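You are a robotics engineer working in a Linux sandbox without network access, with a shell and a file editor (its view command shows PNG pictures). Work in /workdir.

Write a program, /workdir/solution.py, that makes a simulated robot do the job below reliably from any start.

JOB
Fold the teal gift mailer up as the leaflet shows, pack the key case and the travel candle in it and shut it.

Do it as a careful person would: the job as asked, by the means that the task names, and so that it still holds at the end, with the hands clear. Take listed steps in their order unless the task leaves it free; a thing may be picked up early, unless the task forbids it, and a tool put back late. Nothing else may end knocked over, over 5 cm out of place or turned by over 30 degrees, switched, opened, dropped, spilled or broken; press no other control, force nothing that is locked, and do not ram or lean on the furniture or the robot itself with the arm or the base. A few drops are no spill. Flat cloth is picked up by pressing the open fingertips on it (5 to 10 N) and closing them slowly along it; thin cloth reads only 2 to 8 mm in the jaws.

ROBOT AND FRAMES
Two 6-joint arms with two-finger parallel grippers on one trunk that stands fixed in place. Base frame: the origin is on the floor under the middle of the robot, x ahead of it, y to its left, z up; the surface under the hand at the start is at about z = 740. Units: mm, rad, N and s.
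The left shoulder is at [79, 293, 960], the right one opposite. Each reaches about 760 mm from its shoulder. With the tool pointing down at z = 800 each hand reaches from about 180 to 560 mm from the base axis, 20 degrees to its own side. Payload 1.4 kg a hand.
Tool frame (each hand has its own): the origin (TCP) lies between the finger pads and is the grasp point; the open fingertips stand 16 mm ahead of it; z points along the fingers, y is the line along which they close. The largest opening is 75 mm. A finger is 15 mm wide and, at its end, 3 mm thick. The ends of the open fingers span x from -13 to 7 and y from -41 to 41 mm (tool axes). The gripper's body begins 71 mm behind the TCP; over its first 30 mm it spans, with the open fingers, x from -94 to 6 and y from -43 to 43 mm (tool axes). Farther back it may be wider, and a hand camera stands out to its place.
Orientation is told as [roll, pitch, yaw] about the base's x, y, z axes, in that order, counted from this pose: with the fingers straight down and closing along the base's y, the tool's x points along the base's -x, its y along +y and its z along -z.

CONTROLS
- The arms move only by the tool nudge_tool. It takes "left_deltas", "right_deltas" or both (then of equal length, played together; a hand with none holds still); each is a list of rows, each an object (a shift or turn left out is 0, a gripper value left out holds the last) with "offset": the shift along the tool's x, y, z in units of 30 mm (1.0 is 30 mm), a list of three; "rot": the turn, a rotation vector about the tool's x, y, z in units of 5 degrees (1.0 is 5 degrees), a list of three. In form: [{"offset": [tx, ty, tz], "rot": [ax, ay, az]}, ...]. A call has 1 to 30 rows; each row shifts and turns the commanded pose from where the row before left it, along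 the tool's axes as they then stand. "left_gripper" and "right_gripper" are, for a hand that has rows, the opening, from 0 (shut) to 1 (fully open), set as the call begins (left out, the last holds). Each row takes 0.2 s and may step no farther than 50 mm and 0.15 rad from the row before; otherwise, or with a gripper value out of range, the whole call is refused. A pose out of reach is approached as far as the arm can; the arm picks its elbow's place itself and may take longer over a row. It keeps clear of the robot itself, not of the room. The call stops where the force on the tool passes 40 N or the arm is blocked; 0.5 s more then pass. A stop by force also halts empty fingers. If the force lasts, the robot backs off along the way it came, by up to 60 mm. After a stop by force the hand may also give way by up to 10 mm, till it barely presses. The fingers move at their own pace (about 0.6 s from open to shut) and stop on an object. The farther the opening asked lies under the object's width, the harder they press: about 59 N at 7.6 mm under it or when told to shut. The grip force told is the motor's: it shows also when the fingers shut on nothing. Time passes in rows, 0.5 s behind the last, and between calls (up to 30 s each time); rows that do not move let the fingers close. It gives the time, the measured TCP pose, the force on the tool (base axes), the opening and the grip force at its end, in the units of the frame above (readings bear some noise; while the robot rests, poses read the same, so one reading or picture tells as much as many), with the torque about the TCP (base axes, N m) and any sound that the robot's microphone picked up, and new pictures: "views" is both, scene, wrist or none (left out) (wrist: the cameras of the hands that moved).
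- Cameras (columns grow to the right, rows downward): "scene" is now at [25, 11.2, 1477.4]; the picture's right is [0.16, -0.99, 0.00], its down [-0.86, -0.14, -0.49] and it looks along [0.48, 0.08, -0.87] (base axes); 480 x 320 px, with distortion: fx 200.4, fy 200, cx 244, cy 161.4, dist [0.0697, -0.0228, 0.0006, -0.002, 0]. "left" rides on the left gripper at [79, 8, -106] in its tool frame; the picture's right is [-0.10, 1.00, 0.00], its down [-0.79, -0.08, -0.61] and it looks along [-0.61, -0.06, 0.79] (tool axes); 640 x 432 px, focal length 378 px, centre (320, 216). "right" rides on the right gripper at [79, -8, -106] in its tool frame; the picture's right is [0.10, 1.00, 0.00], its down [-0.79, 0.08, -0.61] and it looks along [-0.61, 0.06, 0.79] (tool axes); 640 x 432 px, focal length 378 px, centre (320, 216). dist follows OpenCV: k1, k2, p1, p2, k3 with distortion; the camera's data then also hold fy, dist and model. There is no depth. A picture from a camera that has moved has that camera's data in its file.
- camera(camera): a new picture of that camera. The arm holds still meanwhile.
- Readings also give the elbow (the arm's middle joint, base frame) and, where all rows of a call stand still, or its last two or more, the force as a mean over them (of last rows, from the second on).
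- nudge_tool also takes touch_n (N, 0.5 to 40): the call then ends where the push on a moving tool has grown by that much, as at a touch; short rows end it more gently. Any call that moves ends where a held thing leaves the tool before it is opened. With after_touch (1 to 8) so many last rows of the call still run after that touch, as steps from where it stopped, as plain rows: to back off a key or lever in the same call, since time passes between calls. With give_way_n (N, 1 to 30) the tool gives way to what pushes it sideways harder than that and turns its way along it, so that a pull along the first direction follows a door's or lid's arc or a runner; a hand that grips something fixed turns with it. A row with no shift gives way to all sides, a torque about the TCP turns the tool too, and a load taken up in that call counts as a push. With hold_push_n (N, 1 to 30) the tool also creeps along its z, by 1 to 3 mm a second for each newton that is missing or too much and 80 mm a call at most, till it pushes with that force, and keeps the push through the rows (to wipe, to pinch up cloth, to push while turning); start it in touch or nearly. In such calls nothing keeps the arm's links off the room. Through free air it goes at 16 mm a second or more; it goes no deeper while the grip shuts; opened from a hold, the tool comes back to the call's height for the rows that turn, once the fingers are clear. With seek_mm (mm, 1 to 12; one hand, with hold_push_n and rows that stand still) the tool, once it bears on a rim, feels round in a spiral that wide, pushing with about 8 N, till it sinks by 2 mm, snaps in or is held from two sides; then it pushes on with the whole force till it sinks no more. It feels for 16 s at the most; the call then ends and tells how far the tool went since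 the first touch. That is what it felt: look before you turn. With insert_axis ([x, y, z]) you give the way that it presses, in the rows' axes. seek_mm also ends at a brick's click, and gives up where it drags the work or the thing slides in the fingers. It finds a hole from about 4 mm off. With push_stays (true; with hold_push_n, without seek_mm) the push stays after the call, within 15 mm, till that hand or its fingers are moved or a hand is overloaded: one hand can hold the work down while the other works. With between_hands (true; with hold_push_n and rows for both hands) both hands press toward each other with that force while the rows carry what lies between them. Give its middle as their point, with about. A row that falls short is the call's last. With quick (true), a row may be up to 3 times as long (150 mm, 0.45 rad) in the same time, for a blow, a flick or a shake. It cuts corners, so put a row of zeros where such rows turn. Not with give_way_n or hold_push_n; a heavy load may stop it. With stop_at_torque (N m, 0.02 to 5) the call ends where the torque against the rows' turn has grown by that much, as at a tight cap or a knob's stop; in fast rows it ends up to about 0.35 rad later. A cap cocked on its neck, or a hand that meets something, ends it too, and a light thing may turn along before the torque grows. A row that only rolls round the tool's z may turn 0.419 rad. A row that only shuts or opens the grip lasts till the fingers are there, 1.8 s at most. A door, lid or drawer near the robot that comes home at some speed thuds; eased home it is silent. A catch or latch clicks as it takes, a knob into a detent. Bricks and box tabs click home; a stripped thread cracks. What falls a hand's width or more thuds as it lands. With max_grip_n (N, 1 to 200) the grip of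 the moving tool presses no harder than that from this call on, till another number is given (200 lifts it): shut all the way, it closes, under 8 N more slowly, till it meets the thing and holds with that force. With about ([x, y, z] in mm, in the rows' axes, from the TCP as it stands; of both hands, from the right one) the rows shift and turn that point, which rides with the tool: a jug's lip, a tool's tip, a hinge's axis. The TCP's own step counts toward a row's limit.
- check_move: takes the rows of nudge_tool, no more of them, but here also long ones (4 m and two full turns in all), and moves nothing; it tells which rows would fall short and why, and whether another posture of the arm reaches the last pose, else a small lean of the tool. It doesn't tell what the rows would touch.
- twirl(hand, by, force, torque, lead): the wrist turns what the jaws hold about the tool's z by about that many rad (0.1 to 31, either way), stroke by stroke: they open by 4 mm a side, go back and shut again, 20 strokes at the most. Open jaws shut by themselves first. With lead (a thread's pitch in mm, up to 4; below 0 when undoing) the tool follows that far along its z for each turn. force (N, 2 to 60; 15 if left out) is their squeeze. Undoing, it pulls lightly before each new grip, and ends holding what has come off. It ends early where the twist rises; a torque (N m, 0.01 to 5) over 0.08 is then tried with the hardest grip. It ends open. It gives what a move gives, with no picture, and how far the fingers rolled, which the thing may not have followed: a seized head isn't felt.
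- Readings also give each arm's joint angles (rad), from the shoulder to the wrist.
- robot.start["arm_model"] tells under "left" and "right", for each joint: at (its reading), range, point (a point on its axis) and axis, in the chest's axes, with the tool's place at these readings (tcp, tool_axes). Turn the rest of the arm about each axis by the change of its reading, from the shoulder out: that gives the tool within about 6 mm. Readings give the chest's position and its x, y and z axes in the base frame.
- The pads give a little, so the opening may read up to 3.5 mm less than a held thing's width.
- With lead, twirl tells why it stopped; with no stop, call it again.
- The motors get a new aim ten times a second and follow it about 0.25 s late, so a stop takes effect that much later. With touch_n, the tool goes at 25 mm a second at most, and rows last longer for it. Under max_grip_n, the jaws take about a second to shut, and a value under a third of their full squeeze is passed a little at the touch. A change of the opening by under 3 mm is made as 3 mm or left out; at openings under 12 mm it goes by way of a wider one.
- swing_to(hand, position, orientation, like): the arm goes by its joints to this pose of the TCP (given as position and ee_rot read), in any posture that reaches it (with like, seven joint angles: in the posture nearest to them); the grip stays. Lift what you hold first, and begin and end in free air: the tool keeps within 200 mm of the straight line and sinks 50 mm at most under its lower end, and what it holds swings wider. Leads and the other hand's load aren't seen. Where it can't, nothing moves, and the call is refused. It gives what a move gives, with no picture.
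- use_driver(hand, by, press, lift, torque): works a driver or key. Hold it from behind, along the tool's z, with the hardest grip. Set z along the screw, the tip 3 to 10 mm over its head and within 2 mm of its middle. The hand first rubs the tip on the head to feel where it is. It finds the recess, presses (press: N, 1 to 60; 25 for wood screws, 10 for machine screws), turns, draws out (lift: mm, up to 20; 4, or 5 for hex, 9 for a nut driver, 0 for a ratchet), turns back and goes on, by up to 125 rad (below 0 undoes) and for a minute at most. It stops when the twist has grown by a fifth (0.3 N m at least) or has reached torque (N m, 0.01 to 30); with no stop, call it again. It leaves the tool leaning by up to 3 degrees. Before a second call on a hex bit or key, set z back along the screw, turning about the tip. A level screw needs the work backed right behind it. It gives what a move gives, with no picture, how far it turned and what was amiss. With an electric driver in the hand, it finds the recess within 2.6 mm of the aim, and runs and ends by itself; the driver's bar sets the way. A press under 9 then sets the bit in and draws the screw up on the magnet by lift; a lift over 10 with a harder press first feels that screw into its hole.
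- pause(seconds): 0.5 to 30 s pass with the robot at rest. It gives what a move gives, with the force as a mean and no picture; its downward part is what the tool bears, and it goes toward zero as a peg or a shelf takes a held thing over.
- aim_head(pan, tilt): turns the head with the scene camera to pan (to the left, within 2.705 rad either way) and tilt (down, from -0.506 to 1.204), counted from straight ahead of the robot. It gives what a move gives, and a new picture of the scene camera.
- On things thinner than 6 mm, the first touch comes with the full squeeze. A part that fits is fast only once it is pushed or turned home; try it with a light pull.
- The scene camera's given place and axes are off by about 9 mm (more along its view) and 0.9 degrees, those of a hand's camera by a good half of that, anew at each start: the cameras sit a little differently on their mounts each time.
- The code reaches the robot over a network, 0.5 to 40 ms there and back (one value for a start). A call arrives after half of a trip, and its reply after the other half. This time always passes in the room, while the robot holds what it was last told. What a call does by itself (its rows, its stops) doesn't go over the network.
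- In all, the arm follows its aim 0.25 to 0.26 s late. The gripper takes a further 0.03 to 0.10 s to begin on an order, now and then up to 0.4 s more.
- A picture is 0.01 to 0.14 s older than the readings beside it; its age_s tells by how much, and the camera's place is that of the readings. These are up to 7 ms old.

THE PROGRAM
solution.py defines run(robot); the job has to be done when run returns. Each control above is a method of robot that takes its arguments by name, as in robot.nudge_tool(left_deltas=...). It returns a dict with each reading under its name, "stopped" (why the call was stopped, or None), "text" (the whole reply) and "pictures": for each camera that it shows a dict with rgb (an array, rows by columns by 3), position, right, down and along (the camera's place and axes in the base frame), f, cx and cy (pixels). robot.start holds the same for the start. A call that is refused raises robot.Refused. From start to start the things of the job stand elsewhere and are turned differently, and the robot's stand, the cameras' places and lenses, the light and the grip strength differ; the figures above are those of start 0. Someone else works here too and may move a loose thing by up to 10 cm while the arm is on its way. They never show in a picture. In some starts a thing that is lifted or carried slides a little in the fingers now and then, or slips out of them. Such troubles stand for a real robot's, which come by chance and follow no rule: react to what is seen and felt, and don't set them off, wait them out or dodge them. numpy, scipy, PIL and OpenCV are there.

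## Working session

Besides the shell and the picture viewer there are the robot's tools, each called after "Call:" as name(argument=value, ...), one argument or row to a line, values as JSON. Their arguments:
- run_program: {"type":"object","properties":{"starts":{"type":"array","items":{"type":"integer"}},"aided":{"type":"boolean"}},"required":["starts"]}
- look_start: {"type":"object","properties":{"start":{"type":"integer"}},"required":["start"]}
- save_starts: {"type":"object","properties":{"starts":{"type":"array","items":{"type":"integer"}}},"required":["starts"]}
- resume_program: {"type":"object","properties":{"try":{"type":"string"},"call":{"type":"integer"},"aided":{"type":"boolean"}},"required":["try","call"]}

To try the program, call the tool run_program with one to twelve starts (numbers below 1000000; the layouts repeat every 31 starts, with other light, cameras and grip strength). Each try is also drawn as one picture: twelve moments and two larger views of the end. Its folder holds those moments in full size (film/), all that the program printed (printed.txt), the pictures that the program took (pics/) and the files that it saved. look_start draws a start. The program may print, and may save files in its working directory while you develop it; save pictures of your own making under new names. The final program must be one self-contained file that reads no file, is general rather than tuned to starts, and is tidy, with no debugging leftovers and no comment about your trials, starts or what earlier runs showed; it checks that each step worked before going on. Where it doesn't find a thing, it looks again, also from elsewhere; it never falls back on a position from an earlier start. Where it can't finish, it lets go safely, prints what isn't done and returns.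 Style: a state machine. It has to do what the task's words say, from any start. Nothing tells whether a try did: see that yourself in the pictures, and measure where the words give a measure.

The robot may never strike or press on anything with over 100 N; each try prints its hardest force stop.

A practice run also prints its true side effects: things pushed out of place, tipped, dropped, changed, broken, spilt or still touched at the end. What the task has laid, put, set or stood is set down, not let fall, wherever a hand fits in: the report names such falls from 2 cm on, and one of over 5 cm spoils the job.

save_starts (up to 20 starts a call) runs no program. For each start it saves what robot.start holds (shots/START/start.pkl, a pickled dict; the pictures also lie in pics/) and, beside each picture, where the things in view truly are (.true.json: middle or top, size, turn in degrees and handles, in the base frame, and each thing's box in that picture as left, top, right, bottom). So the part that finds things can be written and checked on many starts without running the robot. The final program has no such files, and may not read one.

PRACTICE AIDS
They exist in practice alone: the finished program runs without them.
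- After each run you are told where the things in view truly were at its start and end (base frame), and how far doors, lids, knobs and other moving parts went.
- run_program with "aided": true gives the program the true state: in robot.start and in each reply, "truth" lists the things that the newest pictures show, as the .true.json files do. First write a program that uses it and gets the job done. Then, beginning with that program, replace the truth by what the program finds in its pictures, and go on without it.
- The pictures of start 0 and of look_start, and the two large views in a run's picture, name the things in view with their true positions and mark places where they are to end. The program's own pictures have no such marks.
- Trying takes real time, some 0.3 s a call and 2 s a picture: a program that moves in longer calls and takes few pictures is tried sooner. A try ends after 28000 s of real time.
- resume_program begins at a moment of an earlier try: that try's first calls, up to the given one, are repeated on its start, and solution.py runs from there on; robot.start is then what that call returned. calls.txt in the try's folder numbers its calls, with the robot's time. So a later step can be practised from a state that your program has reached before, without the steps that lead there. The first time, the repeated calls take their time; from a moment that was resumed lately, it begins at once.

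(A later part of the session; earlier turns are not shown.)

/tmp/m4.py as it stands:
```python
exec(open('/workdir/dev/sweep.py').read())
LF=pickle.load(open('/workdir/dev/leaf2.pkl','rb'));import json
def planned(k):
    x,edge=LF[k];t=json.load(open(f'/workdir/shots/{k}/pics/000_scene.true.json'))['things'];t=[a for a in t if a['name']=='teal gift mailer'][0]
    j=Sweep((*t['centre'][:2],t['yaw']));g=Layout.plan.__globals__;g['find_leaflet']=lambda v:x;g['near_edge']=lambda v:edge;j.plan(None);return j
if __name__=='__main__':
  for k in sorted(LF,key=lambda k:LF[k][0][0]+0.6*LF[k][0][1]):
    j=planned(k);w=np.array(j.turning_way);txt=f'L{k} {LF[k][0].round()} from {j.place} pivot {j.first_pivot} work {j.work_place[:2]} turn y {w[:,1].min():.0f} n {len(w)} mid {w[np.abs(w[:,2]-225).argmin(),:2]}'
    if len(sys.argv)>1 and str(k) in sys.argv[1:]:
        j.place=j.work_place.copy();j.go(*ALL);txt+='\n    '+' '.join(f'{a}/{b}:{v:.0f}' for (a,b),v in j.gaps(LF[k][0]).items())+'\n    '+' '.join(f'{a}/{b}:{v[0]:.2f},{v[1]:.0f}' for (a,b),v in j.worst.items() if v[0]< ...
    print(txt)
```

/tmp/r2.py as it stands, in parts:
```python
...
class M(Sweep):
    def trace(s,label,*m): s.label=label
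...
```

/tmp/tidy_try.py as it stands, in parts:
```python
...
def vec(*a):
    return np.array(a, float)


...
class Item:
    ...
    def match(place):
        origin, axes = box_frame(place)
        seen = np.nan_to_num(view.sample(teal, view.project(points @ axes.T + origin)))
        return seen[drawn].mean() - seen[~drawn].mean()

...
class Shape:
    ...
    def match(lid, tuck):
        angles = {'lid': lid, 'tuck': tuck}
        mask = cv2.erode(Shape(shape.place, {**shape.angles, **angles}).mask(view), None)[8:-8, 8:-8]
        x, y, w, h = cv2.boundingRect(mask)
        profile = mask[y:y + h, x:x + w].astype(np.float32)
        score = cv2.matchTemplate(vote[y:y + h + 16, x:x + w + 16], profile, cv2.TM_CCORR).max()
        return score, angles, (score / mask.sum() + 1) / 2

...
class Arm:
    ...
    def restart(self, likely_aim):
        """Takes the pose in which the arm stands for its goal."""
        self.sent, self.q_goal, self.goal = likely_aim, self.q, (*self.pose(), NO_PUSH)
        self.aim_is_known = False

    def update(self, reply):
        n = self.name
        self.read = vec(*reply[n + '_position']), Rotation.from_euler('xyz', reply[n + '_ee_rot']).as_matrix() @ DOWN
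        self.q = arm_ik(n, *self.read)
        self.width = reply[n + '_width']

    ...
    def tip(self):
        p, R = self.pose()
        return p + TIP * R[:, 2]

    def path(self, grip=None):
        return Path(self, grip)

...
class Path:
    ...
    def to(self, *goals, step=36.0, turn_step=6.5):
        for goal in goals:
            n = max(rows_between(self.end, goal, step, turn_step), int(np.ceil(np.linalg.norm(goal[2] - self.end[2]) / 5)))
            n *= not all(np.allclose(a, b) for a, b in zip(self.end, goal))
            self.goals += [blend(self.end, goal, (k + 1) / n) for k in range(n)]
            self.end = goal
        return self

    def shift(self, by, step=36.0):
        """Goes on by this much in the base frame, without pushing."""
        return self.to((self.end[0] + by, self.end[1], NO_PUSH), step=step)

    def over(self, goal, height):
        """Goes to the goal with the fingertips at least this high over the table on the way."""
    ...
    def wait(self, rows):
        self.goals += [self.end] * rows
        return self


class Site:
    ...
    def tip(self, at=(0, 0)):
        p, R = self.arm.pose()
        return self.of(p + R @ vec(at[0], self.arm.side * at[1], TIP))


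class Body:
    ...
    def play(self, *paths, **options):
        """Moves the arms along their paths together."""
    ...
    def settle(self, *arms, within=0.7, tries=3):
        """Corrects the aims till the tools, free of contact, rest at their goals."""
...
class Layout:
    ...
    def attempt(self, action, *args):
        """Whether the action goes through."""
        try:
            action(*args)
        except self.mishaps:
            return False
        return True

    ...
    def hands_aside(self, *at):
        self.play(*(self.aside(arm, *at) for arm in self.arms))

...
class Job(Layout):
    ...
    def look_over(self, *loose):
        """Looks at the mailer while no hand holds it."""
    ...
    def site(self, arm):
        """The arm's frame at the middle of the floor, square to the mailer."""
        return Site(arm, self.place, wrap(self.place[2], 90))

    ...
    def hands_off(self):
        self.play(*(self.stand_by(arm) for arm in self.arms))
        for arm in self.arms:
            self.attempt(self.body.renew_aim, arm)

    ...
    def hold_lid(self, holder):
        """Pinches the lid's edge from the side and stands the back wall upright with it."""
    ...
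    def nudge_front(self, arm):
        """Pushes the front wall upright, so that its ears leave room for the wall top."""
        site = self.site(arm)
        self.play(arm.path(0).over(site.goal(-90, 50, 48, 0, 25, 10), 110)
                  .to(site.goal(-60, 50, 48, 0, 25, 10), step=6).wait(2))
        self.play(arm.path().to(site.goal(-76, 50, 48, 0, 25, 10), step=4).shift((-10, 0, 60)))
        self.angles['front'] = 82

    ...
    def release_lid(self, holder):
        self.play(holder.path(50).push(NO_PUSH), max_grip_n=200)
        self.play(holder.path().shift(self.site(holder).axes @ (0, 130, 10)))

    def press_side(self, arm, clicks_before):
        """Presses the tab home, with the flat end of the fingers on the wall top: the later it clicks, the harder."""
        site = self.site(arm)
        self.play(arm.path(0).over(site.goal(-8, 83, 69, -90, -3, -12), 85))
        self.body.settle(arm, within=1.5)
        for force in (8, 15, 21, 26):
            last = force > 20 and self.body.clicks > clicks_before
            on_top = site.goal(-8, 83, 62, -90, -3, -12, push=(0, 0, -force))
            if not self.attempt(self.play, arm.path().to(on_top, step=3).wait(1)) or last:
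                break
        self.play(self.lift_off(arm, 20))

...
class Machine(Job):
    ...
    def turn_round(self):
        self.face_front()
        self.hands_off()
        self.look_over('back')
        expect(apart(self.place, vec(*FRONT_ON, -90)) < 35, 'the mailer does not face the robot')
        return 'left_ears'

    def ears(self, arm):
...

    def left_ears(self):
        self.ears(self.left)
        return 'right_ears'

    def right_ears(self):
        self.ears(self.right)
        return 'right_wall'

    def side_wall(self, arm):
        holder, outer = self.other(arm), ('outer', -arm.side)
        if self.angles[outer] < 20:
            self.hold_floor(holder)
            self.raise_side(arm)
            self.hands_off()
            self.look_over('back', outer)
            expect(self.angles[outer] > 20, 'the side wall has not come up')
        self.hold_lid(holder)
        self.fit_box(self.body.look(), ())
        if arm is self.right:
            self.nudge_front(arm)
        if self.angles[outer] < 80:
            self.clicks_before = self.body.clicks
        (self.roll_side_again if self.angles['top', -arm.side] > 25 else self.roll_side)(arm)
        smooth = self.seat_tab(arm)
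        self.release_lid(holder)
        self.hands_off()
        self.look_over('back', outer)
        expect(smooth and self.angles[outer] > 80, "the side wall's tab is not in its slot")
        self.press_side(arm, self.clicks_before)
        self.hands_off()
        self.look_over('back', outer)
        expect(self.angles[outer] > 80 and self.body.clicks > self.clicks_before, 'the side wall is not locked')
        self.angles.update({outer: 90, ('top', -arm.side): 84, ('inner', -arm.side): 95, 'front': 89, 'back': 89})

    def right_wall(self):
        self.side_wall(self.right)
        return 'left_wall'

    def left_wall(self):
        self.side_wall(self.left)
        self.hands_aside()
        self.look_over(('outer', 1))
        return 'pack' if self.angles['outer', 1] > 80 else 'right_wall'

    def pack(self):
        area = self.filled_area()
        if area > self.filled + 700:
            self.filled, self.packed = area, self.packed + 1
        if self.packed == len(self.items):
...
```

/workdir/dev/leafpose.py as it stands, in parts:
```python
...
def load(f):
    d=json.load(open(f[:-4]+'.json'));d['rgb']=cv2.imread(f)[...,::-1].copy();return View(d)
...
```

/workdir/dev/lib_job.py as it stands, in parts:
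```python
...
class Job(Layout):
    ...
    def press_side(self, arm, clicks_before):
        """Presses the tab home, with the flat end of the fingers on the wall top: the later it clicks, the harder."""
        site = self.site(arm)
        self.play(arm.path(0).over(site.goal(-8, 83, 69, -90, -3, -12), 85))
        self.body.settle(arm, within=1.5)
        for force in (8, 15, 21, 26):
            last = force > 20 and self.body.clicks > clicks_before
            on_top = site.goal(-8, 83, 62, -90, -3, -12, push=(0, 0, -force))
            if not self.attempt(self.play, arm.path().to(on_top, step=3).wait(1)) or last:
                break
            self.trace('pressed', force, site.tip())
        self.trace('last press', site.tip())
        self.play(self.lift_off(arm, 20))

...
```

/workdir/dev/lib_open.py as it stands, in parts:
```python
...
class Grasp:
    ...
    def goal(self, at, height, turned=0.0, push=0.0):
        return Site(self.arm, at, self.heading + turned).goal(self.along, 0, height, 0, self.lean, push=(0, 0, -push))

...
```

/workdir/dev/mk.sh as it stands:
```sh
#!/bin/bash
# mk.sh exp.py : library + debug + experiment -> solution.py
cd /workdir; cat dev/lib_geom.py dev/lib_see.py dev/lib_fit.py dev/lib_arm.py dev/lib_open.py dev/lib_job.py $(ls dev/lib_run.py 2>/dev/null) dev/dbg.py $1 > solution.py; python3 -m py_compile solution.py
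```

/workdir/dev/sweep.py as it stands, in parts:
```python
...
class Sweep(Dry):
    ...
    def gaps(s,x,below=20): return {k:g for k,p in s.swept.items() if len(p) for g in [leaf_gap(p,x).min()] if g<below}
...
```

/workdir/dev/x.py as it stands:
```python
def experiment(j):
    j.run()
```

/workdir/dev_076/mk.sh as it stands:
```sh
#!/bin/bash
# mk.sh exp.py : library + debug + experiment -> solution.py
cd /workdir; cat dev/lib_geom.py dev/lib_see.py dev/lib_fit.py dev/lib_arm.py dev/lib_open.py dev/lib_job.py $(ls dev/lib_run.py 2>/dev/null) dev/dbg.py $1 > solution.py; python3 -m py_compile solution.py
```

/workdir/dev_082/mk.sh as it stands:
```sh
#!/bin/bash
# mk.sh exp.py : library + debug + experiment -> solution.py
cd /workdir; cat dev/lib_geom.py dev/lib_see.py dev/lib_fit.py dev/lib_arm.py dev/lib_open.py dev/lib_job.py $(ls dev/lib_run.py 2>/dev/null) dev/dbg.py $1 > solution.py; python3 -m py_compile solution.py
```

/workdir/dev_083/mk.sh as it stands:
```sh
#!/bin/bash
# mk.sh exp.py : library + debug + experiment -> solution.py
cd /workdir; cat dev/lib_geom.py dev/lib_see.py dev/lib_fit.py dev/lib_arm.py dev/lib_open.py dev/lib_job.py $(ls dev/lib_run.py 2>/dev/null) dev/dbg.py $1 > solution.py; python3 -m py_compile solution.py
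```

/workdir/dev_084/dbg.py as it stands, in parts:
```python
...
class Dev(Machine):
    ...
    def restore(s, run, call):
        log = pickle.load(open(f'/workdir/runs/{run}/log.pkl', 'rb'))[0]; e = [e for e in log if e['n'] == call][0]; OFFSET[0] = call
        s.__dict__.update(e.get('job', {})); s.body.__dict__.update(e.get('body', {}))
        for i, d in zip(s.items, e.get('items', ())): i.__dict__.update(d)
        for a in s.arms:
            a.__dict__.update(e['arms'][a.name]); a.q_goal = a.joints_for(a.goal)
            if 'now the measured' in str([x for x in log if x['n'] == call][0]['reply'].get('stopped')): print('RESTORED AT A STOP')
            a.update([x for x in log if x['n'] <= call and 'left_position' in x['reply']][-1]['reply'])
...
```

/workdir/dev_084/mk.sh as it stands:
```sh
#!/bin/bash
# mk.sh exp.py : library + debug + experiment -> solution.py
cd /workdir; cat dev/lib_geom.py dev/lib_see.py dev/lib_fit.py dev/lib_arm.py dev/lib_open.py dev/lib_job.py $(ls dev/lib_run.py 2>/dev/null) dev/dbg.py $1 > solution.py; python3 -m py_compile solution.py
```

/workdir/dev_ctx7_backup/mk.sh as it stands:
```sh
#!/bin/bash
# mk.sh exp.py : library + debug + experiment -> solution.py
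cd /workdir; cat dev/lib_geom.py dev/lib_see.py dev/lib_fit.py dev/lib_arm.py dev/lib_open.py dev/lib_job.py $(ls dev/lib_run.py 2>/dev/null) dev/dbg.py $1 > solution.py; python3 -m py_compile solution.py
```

```bash
cd /workdir && cat runs/091_start34/trace.txt | sed 's/|.*//; s/fe[LR]=[0-9]* //g; s/be[LR]=[0-9]* //g' | cut -c1-140 | grep -v "lid\|fit\|open\|away\|nudged\|free\|pinched\|closing"
```

```text
146 341s under [-25.6 202.1  14.8] fr=80 ba=70 oR=7 tR=4 iR=4 
147 344s upright fr=80 ba=70 oR=75 tR=7 iR=6 
148 346s let go fr=80 ba=70 oR=34 
161 372s upright ba=90 li=2 oR=89 tR=5 iR=4 
162 374s rolled [-14.6  47.2  92.1] fr=82 ba=90 li=2 oR=90 tR=45 iR=14 
163 375s rolled [-14.2  43.9  59.6] fr=82 ba=90 li=2 oR=85 tR=87 iR=16 
164 376s down [-14.2  45.   46.7] fr=83 ba=90 li=2 oR=87 tR=79 iR=39 
170 384s roll 7 [-7.6 73.8 26.5] 17.00 fr=82 ba=90 li=2 oR=90 tR=73 iR=98 
171 386s roll 11 [-8.5 76.7 21.7] 17.00 fr=82 ba=90 li=2 oR=90 tR=70 iR=107 
172 387s roll 14 [-8.9 77.8 20.5] 17.30 fr=82 ba=90 li=2 oR=90 tR=69 iR=109 
173 388s roll 17 [-9.1 79.4 19.1] 18.00 fr=82 ba=90 li=2 oR=90 tR=75 iR=105 
174 390s roll 20 [-9.  80.  18.7] 19.00 fr=82 ba=90 li=2 oR=90 tR=79 iR=102 
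176 392s roll 12 [-12.3  78.4  13.9] 16.30 fr=82 ba=90 li=2 oR=90 tR=79 iR=102 
   SOUND 177 heard: click
177 394s roll 19 [-13.   80.1  11.6] 19.00 fr=82 ba=90 li=2 oR=90 tR=80 iR=101 
178 396s out fr=88 ba=90 li=2 oR=90 tR=79 iR=100 
187 410s pressed 8 [-12.2  80.5  61.1] fr=88 ba=90 oR=90 tR=87 iR=92 
188 411s pressed 15 [-12.5  81.5  59.4] fr=88 ba=90 oR=90 tR=93 iR=86 
189 412s last press [-13.4  82.1  58.1] fr=88 ba=90 oR=90 tR=93 iR=86 
200 434s under [-25.5 199.9  16.6] fr=88 ba=90 oL=8 tL=5 iL=5 oR=90 tR=93 iR=86 
201 437s upright fr=88 ba=89 oL=76 tL=8 iL=7 oR=90 tR=93 iR=86 
202 438s let go fr=88 ba=89 oR=90 tR=93 iR=86 
213 457s upright oL=88 tL=5 iL=4 oR=90 tR=93 iR=86 
214 459s rolled [-12.8  43.4  94.6] oL=90 tL=44 iL=14 oR=90 tR=93 iR=86 
215 460s rolled [-12.8  43.8  58.4] fr=88 oL=82 tL=92 iL=14 tR=93 iR=86 
216 462s down [-12.9  45.2  48.4] fr=88 oL=83 tL=80 iL=40 tR=93 iR=86 
222 471s roll 7 [-6.5 73.6 27.5] 17.70 fr=88 li=2 oL=90 tL=74 iL=96 oR=90 tR=93 iR=86 
223 472s roll 11 [-7.4 77.8 25.6] 13.30 fr=88 li=3 oL=90 tL=68 iL=112 oR=90 tR=93 iR=86 
   SOUND 225 heard: click
225 474s roll 14 [-10.2  78.3  17.4] 17.00 fr=89 li=3 oL=90 tL=80 iL=101 oR=90 tR=93 iR=86 
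226 477s out li=2 oL=90 tL=80 iL=99 oR=90 tR=93 iR=86 
235 490s pressed 8 [-11.4  82.7  61.2] fr=89 ba=89 oL=90 tL=87 iL=92 tR=93 
236 491s pressed 15 [-12.3  82.5  59.1] fr=89 ba=89 oL=90 tL=93 iL=86 tR=93 
237 492s last press [-13.3  82.   57.8] fr=89 ba=89 oL=90 tL=93 iL=86 tR=93 
```

```bash
cd /workdir && cat > dev/y.py <<'E'
def experiment(j):
    j.restore('089_start34',172)
    for a in j.arms: a.restart(a.read)
    arm=j.right; site=j.site(arm); clicks=j.body.clicks
    def astride(opening, z, roll=0.0, clear=0.0, push=0.0):
        w = 89.5 + clear + (60 - z) * np.tan(np.radians(roll))
        return site.goal(-10, w, z, 0, 30, -roll, (0, opening / 2), (0, 0, -push))
    j.play(arm.path(17).to(astride(17, 25, 0, 1.5, -1), step=4).wait(1)); j.trace('again',arm.width)
    for roll, push in ((7, -1), (11, 3), (14, 6), (17, 8), (12,9)):
        if j.body.clicks == clicks:
            j.play(arm.path().to(astride(17, 25, roll, 0, push), turn_step=1.2))
            j.trace('roll', roll, site.tip((0, -8.5)), arm.width)
    j.angles.update({('top', -arm.side): 80, ('inner', -arm.side): 99})
    j.play(arm.path(44).to(site.goal(-10, 85, 25, 0, 30, 0)).wait(2).shift((0, 0, 60), step=24)); j.trace('out')
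    j.release_lid(j.left); j.hands_off(); j.look_over('back',('outer',1)); j.press_side(arm,clicks)
E
bash dev/mk.sh dev/y.py
```

```text
(no output)
```

Call:
resume_program(
  try="089_start34",
  call=172,
  aided=true,
)

```text
start 34: the program ran to its end; ended at 420 s after 20 calls; force stops 0; side effects: none; picture: runs/092_start34/film.png
truly, at the start (base frame, mm): teal gift mailer middle [376.0, -16.0, 741.0], turned -82.0 degrees; key case middle [475.0, 291.0, 748.0], turned -176.0 degrees; teal gift mailer inside top [380.0, -15.0, 743.0], turned -82.0 degrees; travel candle middle [473.0, -322.0, 749.0], turned -135.0 degrees; teal gift mailer left wall top middle [354.0, 133.0, 741.0], turned to -0.0 degrees (shut 90.0, open 0.0); teal gift mailer left inner wall middle [349.0, 165.0, 741.0], turned to -0.0 degrees (shut 90.0, open 0.0); teal gift mailer left outer wall middle [359.0, 101.0, 741.0], turned to -0.0 degrees (shut 90.0, open 0.0); teal gift mailer left front ear middle [282.0, 79.0, 741.0], turned to -0.0 degrees (shut 90.0, open 0.0); teal gift mailer left back ear middle [439.0, 102.0, 741.0], turned to 0.0 degrees (shut 90.0, open 0.0); teal gift mailer front wall middle [296.0, -28.0, 741.0], turned to 0.0 degrees (shut 90.0, open 0.0); teal gift mailer back wall middle [456.0, -4.0, 741.0], turned to -0.0 degrees (shut 90.0, open 0.0); teal gift mailer left lid wing middle [520.0, 105.0, 741.0], turned to 0.0 degrees (shut 90.0, open 0.0); teal gift mailer lid middle [535.0, 7.0, 741.0], turned to -0.0 degrees (shut 90.0, open 0.0); teal gift mailer right front ear middle [313.0, -134.0, 741.0], turned to -0.0 degrees (shut 90.0, open 0.0); teal gift mailer right outer wall middle [393.0, -133.0, 741.0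], turned to -0.0 degrees (shut 90.0, open 0.0); teal gift mailer right back ear middle [470.0, -111.0, 741.0], turned to 0.0 degrees (shut 90.0, open 0.0)
truly, at the end (base frame, mm): teal gift mailer middle [419.0, 12.0, 741.0], turned -89.0 degrees; key case middle [475.0, 291.0, 748.0], turned -176.0 degrees; teal gift mailer inside top [423.0, 12.0, 743.0], turned -89.0 degrees; teal gift mailer right wall top middle [421.0, -73.0, 801.0], turned to 84.9 degrees (shut 90.0, open 0.0); teal gift mailer right lid wing middle [474.0, -85.0, 851.0], turned to 0.3 degrees (shut 90.0, open 0.0); teal gift mailer right inner wall middle [421.0, -69.0, 772.0], turned to 94.4 degrees (shut 90.0, open 0.0); teal gift mailer right outer wall middle [421.0, -76.0, 771.0], turned to 89.5 degrees (shut 90.0, open 0.0); teal gift mailer right front ear middle [391.0, -73.0, 770.0], turned to 89.4 degrees (shut 90.0, open 0.0); teal gift mailer right back ear middle [450.0, -72.0, 770.0], turned to 89.4 degrees (shut 90.0, open 0.0); teal gift mailer lid middle [473.0, 13.0, 850.0], turned to 1.1 degrees (shut 90.0, open 0.0); teal gift mailer front wall middle [367.0, 11.0, 771.0], turned to 88.0 degrees (shut 90.0, open 0.0); teal gift mailer back wall middle [471.0, 13.0, 771.0], turned to 88.3 degrees (shut 90.0, open 0.0); teal gift mailer tuck flap middle [473.0, 13.0, 926.0], turned to 1.4 degrees (shut 90.0, open 0.0); teal gift mailer left inner wall middle [416.0, 195.0, 743.0], turned to 0.0 degrees (shut 90.0, open 0.0); teal gift mailer left lid wing middle [471.0, 112.0, 851.0], turned to 0.3 degrees (shut 90.0, open 0.0); teal gift mailer left wall top middle [416.0, 163.0, 742.0], turned to -0.0 degrees (shut 90.0, open 0.0)
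truly, parts that move: teal gift mailer left wall top turns from 90 (shut) to 0 (open) degrees: -0 at the start, -0 to -0 on the way, -0 at the end; teal gift mailer left inner wall turns from 90 (shut) to 0 (open) degrees: -0 at the start, -0 to -0 on the way, 0 at the end; teal gift mailer left outer wall turns from 90 (shut) to 0 (open) degrees: -0 at the start, -0 to 0.7 on the way, 0.7 at the end; teal gift mailer left front ear turns from 90 (shut) to 0 (open) degrees: -0 at the start, -0 to 86.9 on the way, 86.8 at the end; teal gift mailer left back ear turns from 90 (shut) to 0 (open) degrees: 0 at the start, 0 to 82 on the way, 81.9 at the end; teal gift mailer front wall turns from 90 (shut) to 0 (open) degrees: 0 at the start, 0 to 88.9 on the way, 88 at the end; teal gift mailer back wall turns from 90 (shut) to 0 (open) degrees: -0 at the start, -0 to 88.9 on the way, 88.3 at the end; teal gift mailer left lid wing turns from 90 (shut) to 0 (open) degrees: 0 at the start, -0.9 to 2.9 on the way, 0.3 at the end
RESTORED AT A STOP
RESTORED AT A STOP
```

```bash
cd /workdir && cat runs/092_start34/trace.txt | sed 's/|.*//; s/fe[LR]=[0-9]* //g; s/be[LR]=[0-9]* //g' | cut -c1-140
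```

```text
173 391s again 17.70 fr=82 ba=89 li=2 oR=90 tR=73 iR=106 
174 393s roll 7 [-7.6 76.3 25.2] 17.70 fr=82 ba=89 li=2 oR=90 tR=74 iR=105 
175 395s roll 11 [-12.8  78.1  16. ] 15.60 fr=82 ba=89 li=2 oR=90 tR=77 iR=103 
176 396s roll 14 [-12.5  78.2  15. ] 16.30 fr=82 ba=89 li=2 oR=90 tR=78 iR=103 
177 397s roll 17 [-12.9  78.3  12.6] 18.70 fr=82 ba=89 li=2 oR=90 tR=78 iR=102 
179 400s roll 12 [-21.1  79.3  10.7] 17.30 fr=81 ba=87 li=3 oR=90 tR=73 iR=107 
180 402s out ba=87 li=3 oR=90 tR=73 iR=106 
181 403s open ba=87 oR=90 tR=73 iR=106 
182 405s away fr=81 ba=87 oR=90 tR=73 iR=106 
186 410s fit [419.3  11.6 -89. ] 0.95 87 88 oR=90 tR=73 iR=106 
189 416s pressed 8 [-11.   84.5  62.4] fr=81 ba=87 oR=90 tR=77 iR=102 
   SOUND 190 heard: click
190 417s pressed 15 [-11.2  84.9  60.7] fr=82 ba=87 oR=90 tR=80 iR=99 
191 418s last press [-12.3  84.5  59.7] fr=82 ba=88 oR=90 tR=84 iR=95 
```

```bash
cd /workdir && cat > /tmp/t3.py <<'E'
import pickle,glob,re,numpy as np
for d in sorted(glob.glob('/workdir/runs/089_start*')):
    L,P=pickle.load(open(d+'/log.pkl','rb'));L={e['n']:e for e in L};line=''
    for t in open(d+'/trace.txt'):
        m=re.match(r'(\d+) \d+s (pressed \d+|last press) ',t)
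        if m:
            e=L[int(m[1])];h='left' if 'left_deltas' in e['kw'] else 'right';a=re.search(r't%s=(\d+)'%h[0].upper(),t)
            line+=f" {np.linalg.norm(e['reply'][h+'_contact_force']):.0f}N/{a[1] if a else '?'}"+'*'*('click' in str(e['reply'].get('heard')))+' |'*(m[2][0]=='l')
    print(d[-2:],line)
E
python3 /tmp/t3.py
```

```text
31  11N/80* 15N/83 21N/88 | 9N/86 15N/93 21N/94 |
33  11N/89 17N/92 22N/93 | 9N/86 15N/93 22N/93 |
34  11N/79 16N/81* 22N/85 | 9N/87 16N/93 22N/93 |
39  10N/83 16N/93 20N/93 | 10N/90 18N/92 23N/92 |
42  11N/80 17N/82* 23N/88 | 10N/87 14N/93 20N/93 |
58  10N/79 19N/81* 21N/87 | 11N/91 16N/94 20N/94 |
61  9N/82 15N/93 21N/93 | 11N/92 16N/93 22N/93 |
66  10N/90 19N/93 24N/93 | 9N/87 17N/93 21N/93 |
67  11N/78 17N/81* 24N/86 | 11N/93 18N/94 23N/94 |
69  10N/80 17N/84* 23N/88 | 10N/89 15N/92 22N/95 |
72  12N/92 17N/93 24N/95 | 9N/86 14N/92 20N/93 |
85 
```

```bash
cd /workdir && python3 - <<'E'
s=open('dev/lib_job.py').read()
a=s.index("    def press_side("); b=s.index("        self.trace('last press'")
s=s[:a]+'''    def press_side(self, arm, stiff):
        """Presses the tab home, with the flat end of the fingers on the wall top; a stiff tab takes more force."""
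        site = self.site(arm)
        self.play(arm.path(0).over(site.goal(-8, 83, 69, -90, -3, -12), 85))
        self.body.settle(arm, within=1.5)
        for force in (8, 15, 21, 26) if stiff else (8, 15, 21):
            on_top = site.goal(-8, 83, 62, -90, -3, -12, push=(0, 0, -force))
            if not self.attempt(self.play, arm.path().to(on_top, step=3).wait(1)):
                break
            self.trace('pressed', force, site.tip())
'''+s[s.index("\n",b)+1:]
open('dev/lib_job.py','w').write(s)
s=open('dev/lib_run.py').read()
s=s.replace("self.press_side(arm, self.clicks_before)","self.press_side(arm, self.body.clicks == self.clicks_before)")
open('dev/lib_run.py','w').write(s)
E
grep -n "def press_side" -A13 dev/lib_job.py; python3 dev/tidy.py /tmp/tidy_try.py; timeout 500 python3 /tmp/m4.py 19 | grep -A2 "^L19 "; bash dev/mk.sh dev/x.py; python3 dev/leaf.py 089
```

```text
340:    def press_side(self, arm, stiff):
341-        """Presses the tab home, with the flat end of the fingers on the wall top; a stiff tab takes more force."""
342-        site = self.site(arm)
343-        self.play(arm.path(0).over(site.goal(-8, 83, 69, -90, -3, -12), 85))
344-        self.body.settle(arm, within=1.5)
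345-        for force in (8, 15, 21, 26) if stiff else (8, 15, 21):
346-            on_top = site.goal(-8, 83, 62, -90, -3, -12, push=(0, 0, -force))
347-            if not self.attempt(self.play, arm.path().to(on_top, step=3).wait(1)):
348-                break
349-            self.trace('pressed', force, site.tip())
350-        self.play(self.lift_off(arm, 20))
351-
352-    # ------------------------------------------------------------ packing
353-
unknown names set() | lines 1922 | longest 130
L19 [642.  44.   9.] from [ 397.  -67. -107.] pivot [ 438. -110.] work [478. -40.] turn y -40 n 23 mid [420. -40.]
    
    right_wall/r:0.62,208 left_wall/r:0.14,255 left_wall/l:0.14,262 left_wing/r:0.28,203 right_wing/l:0.58,203 tuck_flap/r:0.56,214 tuck_flap/l:0.14,347 shut/l:0.10,231 shut/r:0.14,344
```

View /workdir/v/a.png

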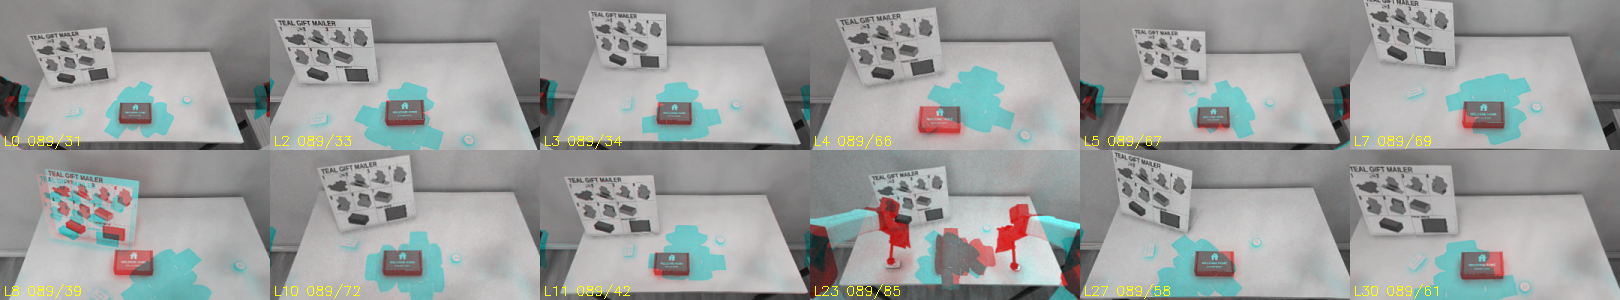

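```bash
cd /workdir && cat /tmp/n2.py; python3 /tmp/n2.py 089_start39 2>&1 | tail -40 | cut -c1-200
```

```text
exec(open('/workdir/dev/dry.py').read())
import glob,os,re
L,P=pickle.load(open('/workdir/runs/087_start39/log.pkl','rb'));T=open('/workdir/runs/087_start39/trace.txt').read().split('\n')
st=[(int(t.split()[1]),t.split()[2]) for t in T if t.startswith('==')];last=None
fix=[e['body']['head_fix'] for e in L if 'body' in e and e['body']['head_fix'][0].any()][0]
for p in P:
    if p['cam']=='scene':
        v=View(p);v.pos,v.axes=v.pos+v.axes@fix[0],v.axes@fix[1];x=find_leaflet(v)
        if x is not None and (last is None or apart(x,last)>7):print(p['n'],[s for n,s in st if n<p['n']][-1],x);last=x
for R_ in ('078','083','085','087'):
  for d in sorted(glob.glob(f'/workdir/runs/{R_}_start*')):
    L,P=pickle.load(open(d+'/log.pkl','rb'));last={}
    for e in L: last.update({t['name']:t for t in e['reply'].get('truth') or []})
    T=open(d+'/trace.txt').read();pr=re.findall(r'pressed 21 \[(.*?)\]',T)
    print(os.path.basename(d)[2:].replace('start',''),[round(last[f'teal gift mailer {s} wall top']['now']) for s in('right','left')],[tuple(round(float(x)) for x in p.split()[1:]) for p in pr],end=' | ')
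2 survey [484.   48.   -9.6]
78 line_up [528.   36.   -4.2]
210 right_wall [542.   30.   -2.4]
355 tuck_flap [538.   32.   -3.6]
8_12 [79, 84] [] | 8_2 [81, 81] [] | 8_23 [51, 79] [] | 8_24 [79, 80] [] | 8_25 [79, 80] [] | 8_26 [79, 80] [] | 8_27 [78, 80] [] | 8_28 [80, 81] [] | 8_29 [80, 80] [] | 8_30 [79, 79] [] | 8_4 [80, 81
```

```bash
cd /workdir && head -9 /tmp/n2.py | sed "s/087_start39/'+sys.argv[1]+'/g" > /tmp/n3.py && python3 /tmp/n3.py 089_start39; sed -n 1,40p runs/089_start39/trace.txt | grep "==\|blank\|plan" | cut -c1-170
```

```text
2 survey [484.   48.   -9.6]
196 right_wall [520.   20.  -10.2]
255 left_wall [524.  18.  -9.]
344 tuck_flap [520.   20.  -10.2]
360 tuck_flap [524.  18.  -9.]
== 0 survey
7 8s blank [ 357.1 -118.1  125.9] 0.82  | [ 348.1 -123.1  125.8] 
22 30s blank [ 357.2 -118.1  125.9] 0.82  | [ 348.1 -123.1  125.8] 
23 30s plan [484.   48.   -9.6] [ 478. -110.  180.] [ 420. -215.  246.]  | [ 348.1 -123.1  125.8] 
== 23 clear_table
== 40 clear_table
== 59 clear_table
== 61 line_up
62 67s blank [ 345.  -120.2  126. ] 0.81  | [ 348.1 -123.1  125.8] 
== 65 line_up
66 81s blank [ 516.5 -121.3  132.1] 0.91  | [ 520.1 -124.7  132. ] 
== 69 line_up
70 93s blank [ 484.9 -105.9  173.1] 0.91  | [ 488.3 -108.9  172.9] 
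== 73 line_up
74 104s blank [ 482.7 -107.4 -181.7] 0.90  | [ 485.9 -110.4  178.2] 
== 74 calibrate
97 133s blank [ 482.7 -107.4 -181.7] 0.90  | [ 485.9 -110.3  177.9] 
== 97 front_wall
```

```bash
cd /workdir && sed "s/and (last is None or apart(x,last)>7)/and 110<p['n']<215/" /tmp/n3.py > /tmp/n4.py && python3 /tmp/n4.py 089_start39; awk '/^== .* turn_round/{f=1} /^== .* left_wall/{f=0} f' runs/089_start39/trace.txt | cut -c1-200 | sed 's/fe[LR]=[-0-9]* //g; s/be[LR]=[-0-9]* //g' | head -40; sed -n 1,60p dev/sweep.py
```

```text
134 turn_round [488.  48.  -9.]
136 left_ears [488.  48.  -9.]
145 left_ears [486.   50.   -9.6]
156 right_ears [486.   50.   -9.6]
169 right_wall [486.   50.   -9.6]
196 right_wall [520.   20.  -10.2]
204 right_wall [522.   18.   -9.6]
206 left_wall [522.   18.   -9.6]
== 126 turn_round
129 265s pinched 10.10 fr=81 ba=78 | [ 485.8 -114.8  178.8] 
132 279s turned fr=82 ba=77 | [423.3  -5.  -90.1] 
134 283s fit [420.   -0.3 -90.4] 1.00 76  | [423.3  -5.  -90.3] 
== 134 left_ears
136 285s fit [419.9  -0.  -90.4] 0.88 fr=82 ba=77 | [423.3  -5.  -90.1] 
138 292s back ear over [21.6 55.6 15.8] fr=82 ba=57 | [423.4  -5.  -90.2] 
140 300s free fr=82 ba=61 | [423.4  -5.  -90.2] 
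141 306s front ear over [-30.1  57.3  15.9] fr=79 ba=61 | [423.4  -5.  -90.2] 
143 313s free fr=79 ba=61 | [423.4  -5.  -90.2] 
145 316s fit [419.8  -0.6 -90.3] 0.99 60 73 86 | [423.3  -5.  -90.3] 
== 145 right_ears
147 318s fit [419.7  -0.9 -90.2] 0.87 fr=79 ba=61 | [423.4  -5.  -90.2] 
149 326s back ear over [32.  57.4 21.2] fr=79 ba=69 | [423.4  -5.  -90.2] 
151 334s free fr=79 ba=69 | [423.4  -5.  -90.2] 
152 339s front ear over [-30.8  57.7  16.7] fr=79 ba=69 | [423.4  -5.  -90.2] 
154 346s free fr=78 ba=69 | [423.4  -5.  -90.2] 
156 350s fit [420.    0.  -90.1] 0.97 68 81 86 | [423.3  -5.  -90.3] 
== 156 right_wall
158 352s fit [420.   -0.7 -90. ] 0.85 fr=78 ba=69 | [423.4  -5.  -90.2] 
165 367s under [-24.5 201.4  15.4] fr=78 ba=69 oR=7 tR=5 iR=4 | [423.6  -5.  -90.2] 
166 370s upright fr=78 ba=69 oR=76 tR=8 iR=7 | [423.6  -5.  -90.2] 
167 372s let go fr=78 ba=69 oR=34 | [423.6  -5.  -90.2] 
169 374s fit [420.5  -0.2 -90. ] 0.96 68 34 oR=34 | [423.7  -5.  -90.3] 
173 381s round lid [83.4 67.3 87.2] [90.6 67.  96.6] fr=78 ba=69 | [423.7  -5.  -90.1] 
174 384s pinched 2.40 fr=78 ba=68 | [417.4  -5.5 -89.7] 2
175 387s lid held [40.3 72.2 86.6] fr=78 ba=87 | [411.2   1.  -88.7] 1
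176 387s fit [408.4   3.7 -89.1] 0.63 fr=78 ba=87 | [411.2   1.  -88.7] 1
176 387s fit [408.4   3.8 -89.1] 0.63 fr=78 ba=87 | [411.2   1.  -88.7] 1
176 387s fit [408.4   3.8 -89.1] 0.63 fr=78 ba=87 | [411.2   1.  -88.7] 1
177 391s nudged [-67.7  49.9  49.1] fr=93 ba=88 oR=34 | [411.8   0.8 -88.8] 1
178 392s free fr=82 ba=88 | [411.7   1.  -88.9] 1
180 398s upright ba=88 oR=88 tR=5 iR=4 | [411.6   1.  -89. ] 1
181 400s rolled [-16.1  44.   93.5] ba=88 oR=90 tR=44 iR=14 | [411.6   1.  -89. ] 1
182 401s rolled [-16.   42.   60.8] fr=82 ba=88 oR=84 tR=86 iR=17 | [411.6   1.  -89. ] 1
183 402s down [-16.2  41.9  47.1] fr=83 ba=88 oR=87 tR=75 iR=44 | [411.6   1.  -89. ] 1
184 404s closing [-14.5  41.   36. ] 47.90 fr=83 ba=88 oR=88 tR=84 iR=45 | [411.7   0.5 -88.5] 1
185 405s closing [-12.4  45.4  27.9] 42.00 fr=83 ba=88 oR=90 tR=89 iR=50 | [411.7   0.5 -88.5] 1
186 406s closing [-11.3  54.   25.3] 32.20 fr=84 ba=88 oR=90 tR=91 iR=59 | [411.6   1.  -89. ] 1
187 407s closing [-9.8 69.8 27.7] 15.40 fr=83 ba=89 oR=89 tR=76 iR=95 | [412.3   1.8 -88.9] 1
# dry run of the states from front_wall on: points swept by hands and mailer, per state; clearance to the leaflet
exec(open('/workdir/dev/dry.py').read())
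def leaf_gap(pts,x,depth=215):
    l=(pts-vec(x[0],x[1],TABLE))@rot_z(x[2]);a=np.radians(31)
    d=np.stack([np.maximum(l[:,2]*np.sin(a)-l[:,0]*np.cos(a),np.maximum(l[:,0]-depth,l[:,2]-265)),np.maximum(-l[:,1],l[:,1]-414)],1)
    return np.where((d>0).all(1),np.linalg.norm(d,axis=1),d.max(1))
class Sweep(Dry):
    verbose=False
    def __init__(s,place):
        Dry.__init__(s,place);s.swept={};s.state=None;s.worst={};s.fit_box=lambda*a:True;s.body.allows=lambda*a,**k:True;s.last=vec(*place)
    def add(s,key,p): s.swept.setdefault((s.state,key),[]).append(p[(p[:,0]>430)&(p[:,1]>-130)])
    def fake_play(s,*paths,**o):
        for p in paths:
            a=p.arm;p.wait(max(0,1-len(p.goals)))
            if p.grip is not None:a.width=max(p.grip,4.5*('max_grip_n' in o))
            Q=np.array([a.joints_for(g) for g in p.goals]);m=np.minimum(Q-JOINT_LOW,JOINT_HIGH-Q).min()
            C=[arm_chain(a.name,q+a.jacobian(q)@g[2]/JOINT_STIFFNESS)[-1] for q,g in zip(Q,p.goals)]
            body=min(min([999]+[x[0] for x in (c[0]+c[1]@at for c in C) if x[2]<top]) for at,top in (((-44,0,-166.3),975),((79,0,-106),900)))
            w=s.worst.setdefault((s.state,a.name[0]),[9,999]);w[0]=min(w[0],m);w[1]=min(w[1],body)
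            for g in p.goals[::2]+p.goals[-1:]:s.add(a.name[0],hulls(a.width)[1][::2]@g[1].T+g[0])
            a.goal=p.end;a.q=a.q_goal=Q[-1]
        s.add('box',np.concatenate([v[::5] for v in world_pts(s.place,s.angles).values()]))
    def go(s,*states):
        for st in states:
            s.state=st;s.body.clicks+=1
            if st.endswith('_wall') and st[:4] in('left','righ'):s.clicks_before=-1;s.press_side=lambda a,c,f=Machine.press_side:(setattr(s.body,'clicks',s.body.clicks+1),f(s,a,c))
            getattr(s,st)()
        s.swept={k:np.concatenate(v) for k,v in s.swept.items()};return s
    def gaps(s,x,below=20): return {k:g for k,p in s.swept.items() if len(p) for g in [leaf_gap(p,x).min()] if g<below}
ALL=[k for k in list(STATES)[list(STATES).index('front_wall'):] if k in ('front_wall','back_wall','turn_round','left_ears','right_ears','right_wall','left_wall','left_wing','right_wing','tuck_flap','shut')]
```

```bash
cd /workdir && cat dev/dry.py | head -42; cat > /tmp/m5.py <<'E'
exec(open('/tmp/m4.py').read().split("if __name__")[0])
ks=sorted(LF,key=lambda k:LF[k][0][0]+0.6*LF[k][0][1])
print([(k,LF[k][0].round().tolist()) for k in ks])
for k in ks[:5]:
    for name in ('left','right'):
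      for back in (66,88):
        j=planned(k);j.place=vec(420,0,-90);j.angles.update(front=80,back=back);j.state='hold'
        j.angles.update({(w+' ear',s):86 for w in ('front','back') for s in (1,-1)})
        j.hands_off();j.hold_lid(getattr(j,name));j.release_lid(getattr(j,name));j.hands_off()
        j.swept={a:np.concatenate(v) for a,v in j.swept.items()}
        print(k,name,back,{b:round(v) for (a,b),v in j.gaps(LF[k][0],60).items()},end=' | ')
    print()
E
python3 /tmp/m5.py
```

```text
# offline dry run: perfect arms, prints reach margins and clearances for each play()
import sys,pickle
src=''.join(open('/workdir/dev/'+f).read() for f in ('lib_geom.py','lib_see.py','lib_fit.py','lib_arm.py','lib_open.py','lib_job.py','lib_run.py','extra.py') if __import__('os').path.exists('/workdir/dev/'+f))
exec(src)
from scipy.spatial import ConvexHull
np.set_printoptions(precision=1,suppress=True,linewidth=170)
def short(c): return c[:2] if isinstance(c, str) else ''.join(w[0] for w in c[0].split()) + 'LR'[c[1] > 0]
PTS={}
for n,(pa,at,ax,ol) in PANELS.items():
    g=np.stack(np.meshgrid(np.arange(ol[:,0].min(),ol[:,0].max(),6),np.arange(ol[:,1].min(),ol[:,1].max(),6)),-1).reshape(-1,2)
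    g=[p for p in g if cv2.pointPolygonTest(ol.astype('f4'),tuple(map(float,p)),False)>0]
    for a,b in zip(ol,np.roll(ol,-1,0)): g+=list(np.linspace(a,b,int(np.linalg.norm(b-a)/2.5)+2))
    PTS[n]=np.c_[np.array(g),np.full(len(g),1.3)]
HC={}
def hulls(w):
    w=round(w)
    if w not in HC:
        H=hand_hulls(w);pts=[]
        for h in H:
            c=ConvexHull(h)
            for s in c.simplices:
                for a,b in((0,1),(1,2),(0,2)):pts+=list(np.linspace(h[s[a]],h[s[b]],6))
        HC[w]=[ConvexHull(h).equations for h in H],np.unique(np.round(pts),axis=0)
    return HC[w]
PART=['tip','fing','tip','fing','rail','body','wrist','cam']
def gap(goal,w,pts):
    l=(pts-goal[0])@goal[1];d=[(l@e[:,:3].T+e[:,3]).max(1).min() for e in hulls(w)[0]];k=int(np.argmin(d));return d[k],PART[k]
def world_pts(place,angles):
    o,A=box_frame(place);return {n:(PTS[n]@R.T+t)@A.T+o for n,(R,t) in panel_frames(angles).items()}
class Fake:
    class Refused(Exception):pass
    def __init__(s):
        s.start=pickle.load(open('/workdir/shots/3/start.pkl','rb'))
class Dry(Machine):
    verbose=True
    def __init__(s,place,**angles):
        Machine.__init__(s,Fake());s.place=vec(*place);s.play=s.body.play=s.fake_play;s.body.settle=lambda*a,**k:None;s.t=0;s.body.pause=s.fake_pause;s.body.look=lambda*a:None
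        for a in s.arms:a.goal=Site(a).goal(330,300,140);a.q=a.joints_for(a.goal)
    def fake_pause(s,t):s.t+=t
    def trace(s,label,*m):
        if s.verbose:print('--',label,round(s.t))
    def look_over(s,*a,**k):pass
[(8, [482.0, 48.0, -10.0]), (1, [630.0, 42.0, 2.0]), (19, [642.0, 44.0, 9.0]), (30, [592.0, 138.0, 2.0]), (4, [676.0, 8.0, 15.0]), (10, [710.0, -46.0, 17.0]), (11, [632.0, 100.0, 6.0]), (2, [596.0, 168.0, 2.0]), (20, [700.0, 0.0, 19.0]), (27, [604.0, 172.0, -19.0]), (29, [682.0, 66.0, 19.0]), (5, [680.0, 80.0, -1.0]), (21, [730.0, 10.0, 11.0]), (6, [702.0, 86.0, 14.0]), (23, [776.0, -34.0, 16.0]), (28, [744.0, 22.0, 16.0]), (13, [710.0, 86.0, 6.0]), (9, [668.0, 158.0, 2.0]), (26, [702.0, 106.0, 0.0]), (17, [650.0, 196.0, -1.0]), (18, [650.0, 210.0, 0.0]), (0, [686.0, 156.0, 13.0]), (3, [744.0, 82.0, 0.0]), (12, [738.0, 102.0, 2.0]), (16, [706.0, 158.0, 1.0]), (22, [788.0, 28.0, 5.0]), (15, [704.0, 172.0, -8.0]), (7, [702.0, 182.0, -5.0]), (14, [738.0, 170.0, -6.0]), (25, [748.0, 218.0, 8.0]), (24, [828.0, 152.0, 22.0])]
8 left 66 {'l': -14, 'box': 10} | 8 left 88 {'l': 33, 'box': 10} | 8 right 66 {'box': 10} | 8 right 88 {'box': 10} | 
1 left 66 {} | 1 left 88 {} | 1 right 66 {} | 1 right 88 {} | 
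19 left 66 {} | 19 left 88 {} | 19 right 66 {} | 19 right 88 {} | 
30 left 66 {} | 30 left 88 {} | 30 right 66 {} | 30 right 88 {} | 
4 left 66 {} | 4 left 88 {} | 4 right 66 {} | 4 right 88 {} | 
```

```bash
cd /workdir; ls v | head -40
```

```text
a.png
b.png
cal.pkl
coll_s.pkl
ends.png
mounts.pkl
sheet0.png
sheet1.png
```

```bash
cd /workdir; python3 - <<'E'
def sub(f,a,b):
    s=open(f).read(); assert s.count(a)==1,(f,a,s.count(a)); open(f,'w').write(s.replace(a,b))
f='dev/lib_run.py'
s=open(f).read(); L=s.split('\n')
def swap(p,q):
    i=[k for k,l in enumerate(L) if l.startswith(p)][0]; j=[k for k,l in enumerate(L) if l.startswith(q)][0]; L[i],L[j]=L[j],L[i]
swap("    'left_ears'","    'right_ears'"); swap("    'right_wall'","    'left_wall'")
open(f,'w').write('\n'.join(L))
sub(f,"""'the mailer does not face the robot')
        return 'left_ears'""","""'the mailer does not face the robot')
        return 'right_ears'""")
sub(f,"""    def left_ears(self):
        self.ears(self.left)
        return 'right_ears'

    def right_ears(self):
        self.ears(self.right)
        return 'right_wall'
""","""    def right_ears(self):
        self.ears(self.right)
        return 'left_ears'

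    def left_ears(self):
        self.ears(self.left)
        return 'left_wall'
""")
sub(f,"""        if arm is self.right:
            self.nudge_front(arm)""","""        if arm is self.left:
            self.nudge_front(arm)""")
sub(f,"""    def right_wall(self):
        self.side_wall(self.right)
        return 'left_wall'

    def left_wall(self):
        self.side_wall(self.left)
        self.hands_aside()
        self.look_over(('outer', 1))
        return 'pack' if self.angles['outer', 1] > 80 else 'right_wall'
""","""    def left_wall(self):
        self.side_wall(self.left)
        return 'right_wall'

    def right_wall(self):
        self.side_wall(self.right)
        self.hands_aside()
        self.look_over(('outer', -1))
        return 'pack' if self.angles['outer', -1] > 80 else 'left_wall'
""")
E
python3 dev/tidy.py /tmp/tidy_try.py; sed -n 5,22p dev/lib_run.py; timeout 500 python3 /tmp/m4.py 8 | grep -A2 "^L8 "; bash dev/mk.sh dev/x.py
```

```text
unknown names set() | lines 1922 | longest 130
State = namedtuple('State', 'work visits loose')
STATES = {      # what a state does, how often it may be entered, and which creases may have moved when it has failed
    'survey': State('finding the blank', 4, None),
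    'clear_table': State('moving the items out of the way', 9, None),
    'line_up': State('laying the blank straight', 18, None),
    'calibrate': State('measuring the blank', 4, None),
    'front_wall': State('raising the front wall', 4, ['front']),
    'back_wall': State('raising the back wall', 4, ['back']),
    'turn_round': State('turning the mailer', 3, ['back']),
    'right_ears': State('folding in the right ears', 3, ['back', ('back ear', 1), ('front ear', 1)]),
    'left_ears': State('folding in the left ears', 3, ['back', ('back ear', -1), ('front ear', -1)]),
    'left_wall': State('rolling in the left wall', 6, ['back', ('outer', -1), ('inner', -1)]),
    'right_wall': State('rolling in the right wall', 6, ['back', ('outer', 1), ('inner', 1)]),
    'pack': State('packing the candle and the key case', 12, []),
    'left_wing': State("folding the lid's left wing", 3, [('wing', -1)]),
    'right_wing': State("folding the lid's right wing", 3, [('wing', 1)]),
    'tuck_flap': State('folding the tuck flap', 3, ['lid', 'tuck']),
    'shut': State('shutting the lid', 6, ['lid', 'tuck'])}
L8 [482.  48. -10.] from [ 348. -123.  126.] pivot [ 463. -170.] work [ 478. -110.] turn y -215 n 38 mid [ 420. -215.]
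    front_wall/l:6 turn_round/box:10 right_ears/box:10 left_ears/box:10 left_ears/l:5 left_wall/box:10 right_wall/box:10 left_wing/box:10 right_wing/box:10 tuck_flap/box:10 tuck_flap/l:-3
    left_wall/l:0.62,208 right_wall/l:0.14,255 right_wall/r:0.14,262 left_wing/r:0.28,203 right_wing/l:0.58,203 tuck_flap/r:0.35,205 tuck_flap/l:0.15,315 shut/l:0.10,231 shut/r:0.14,344
```

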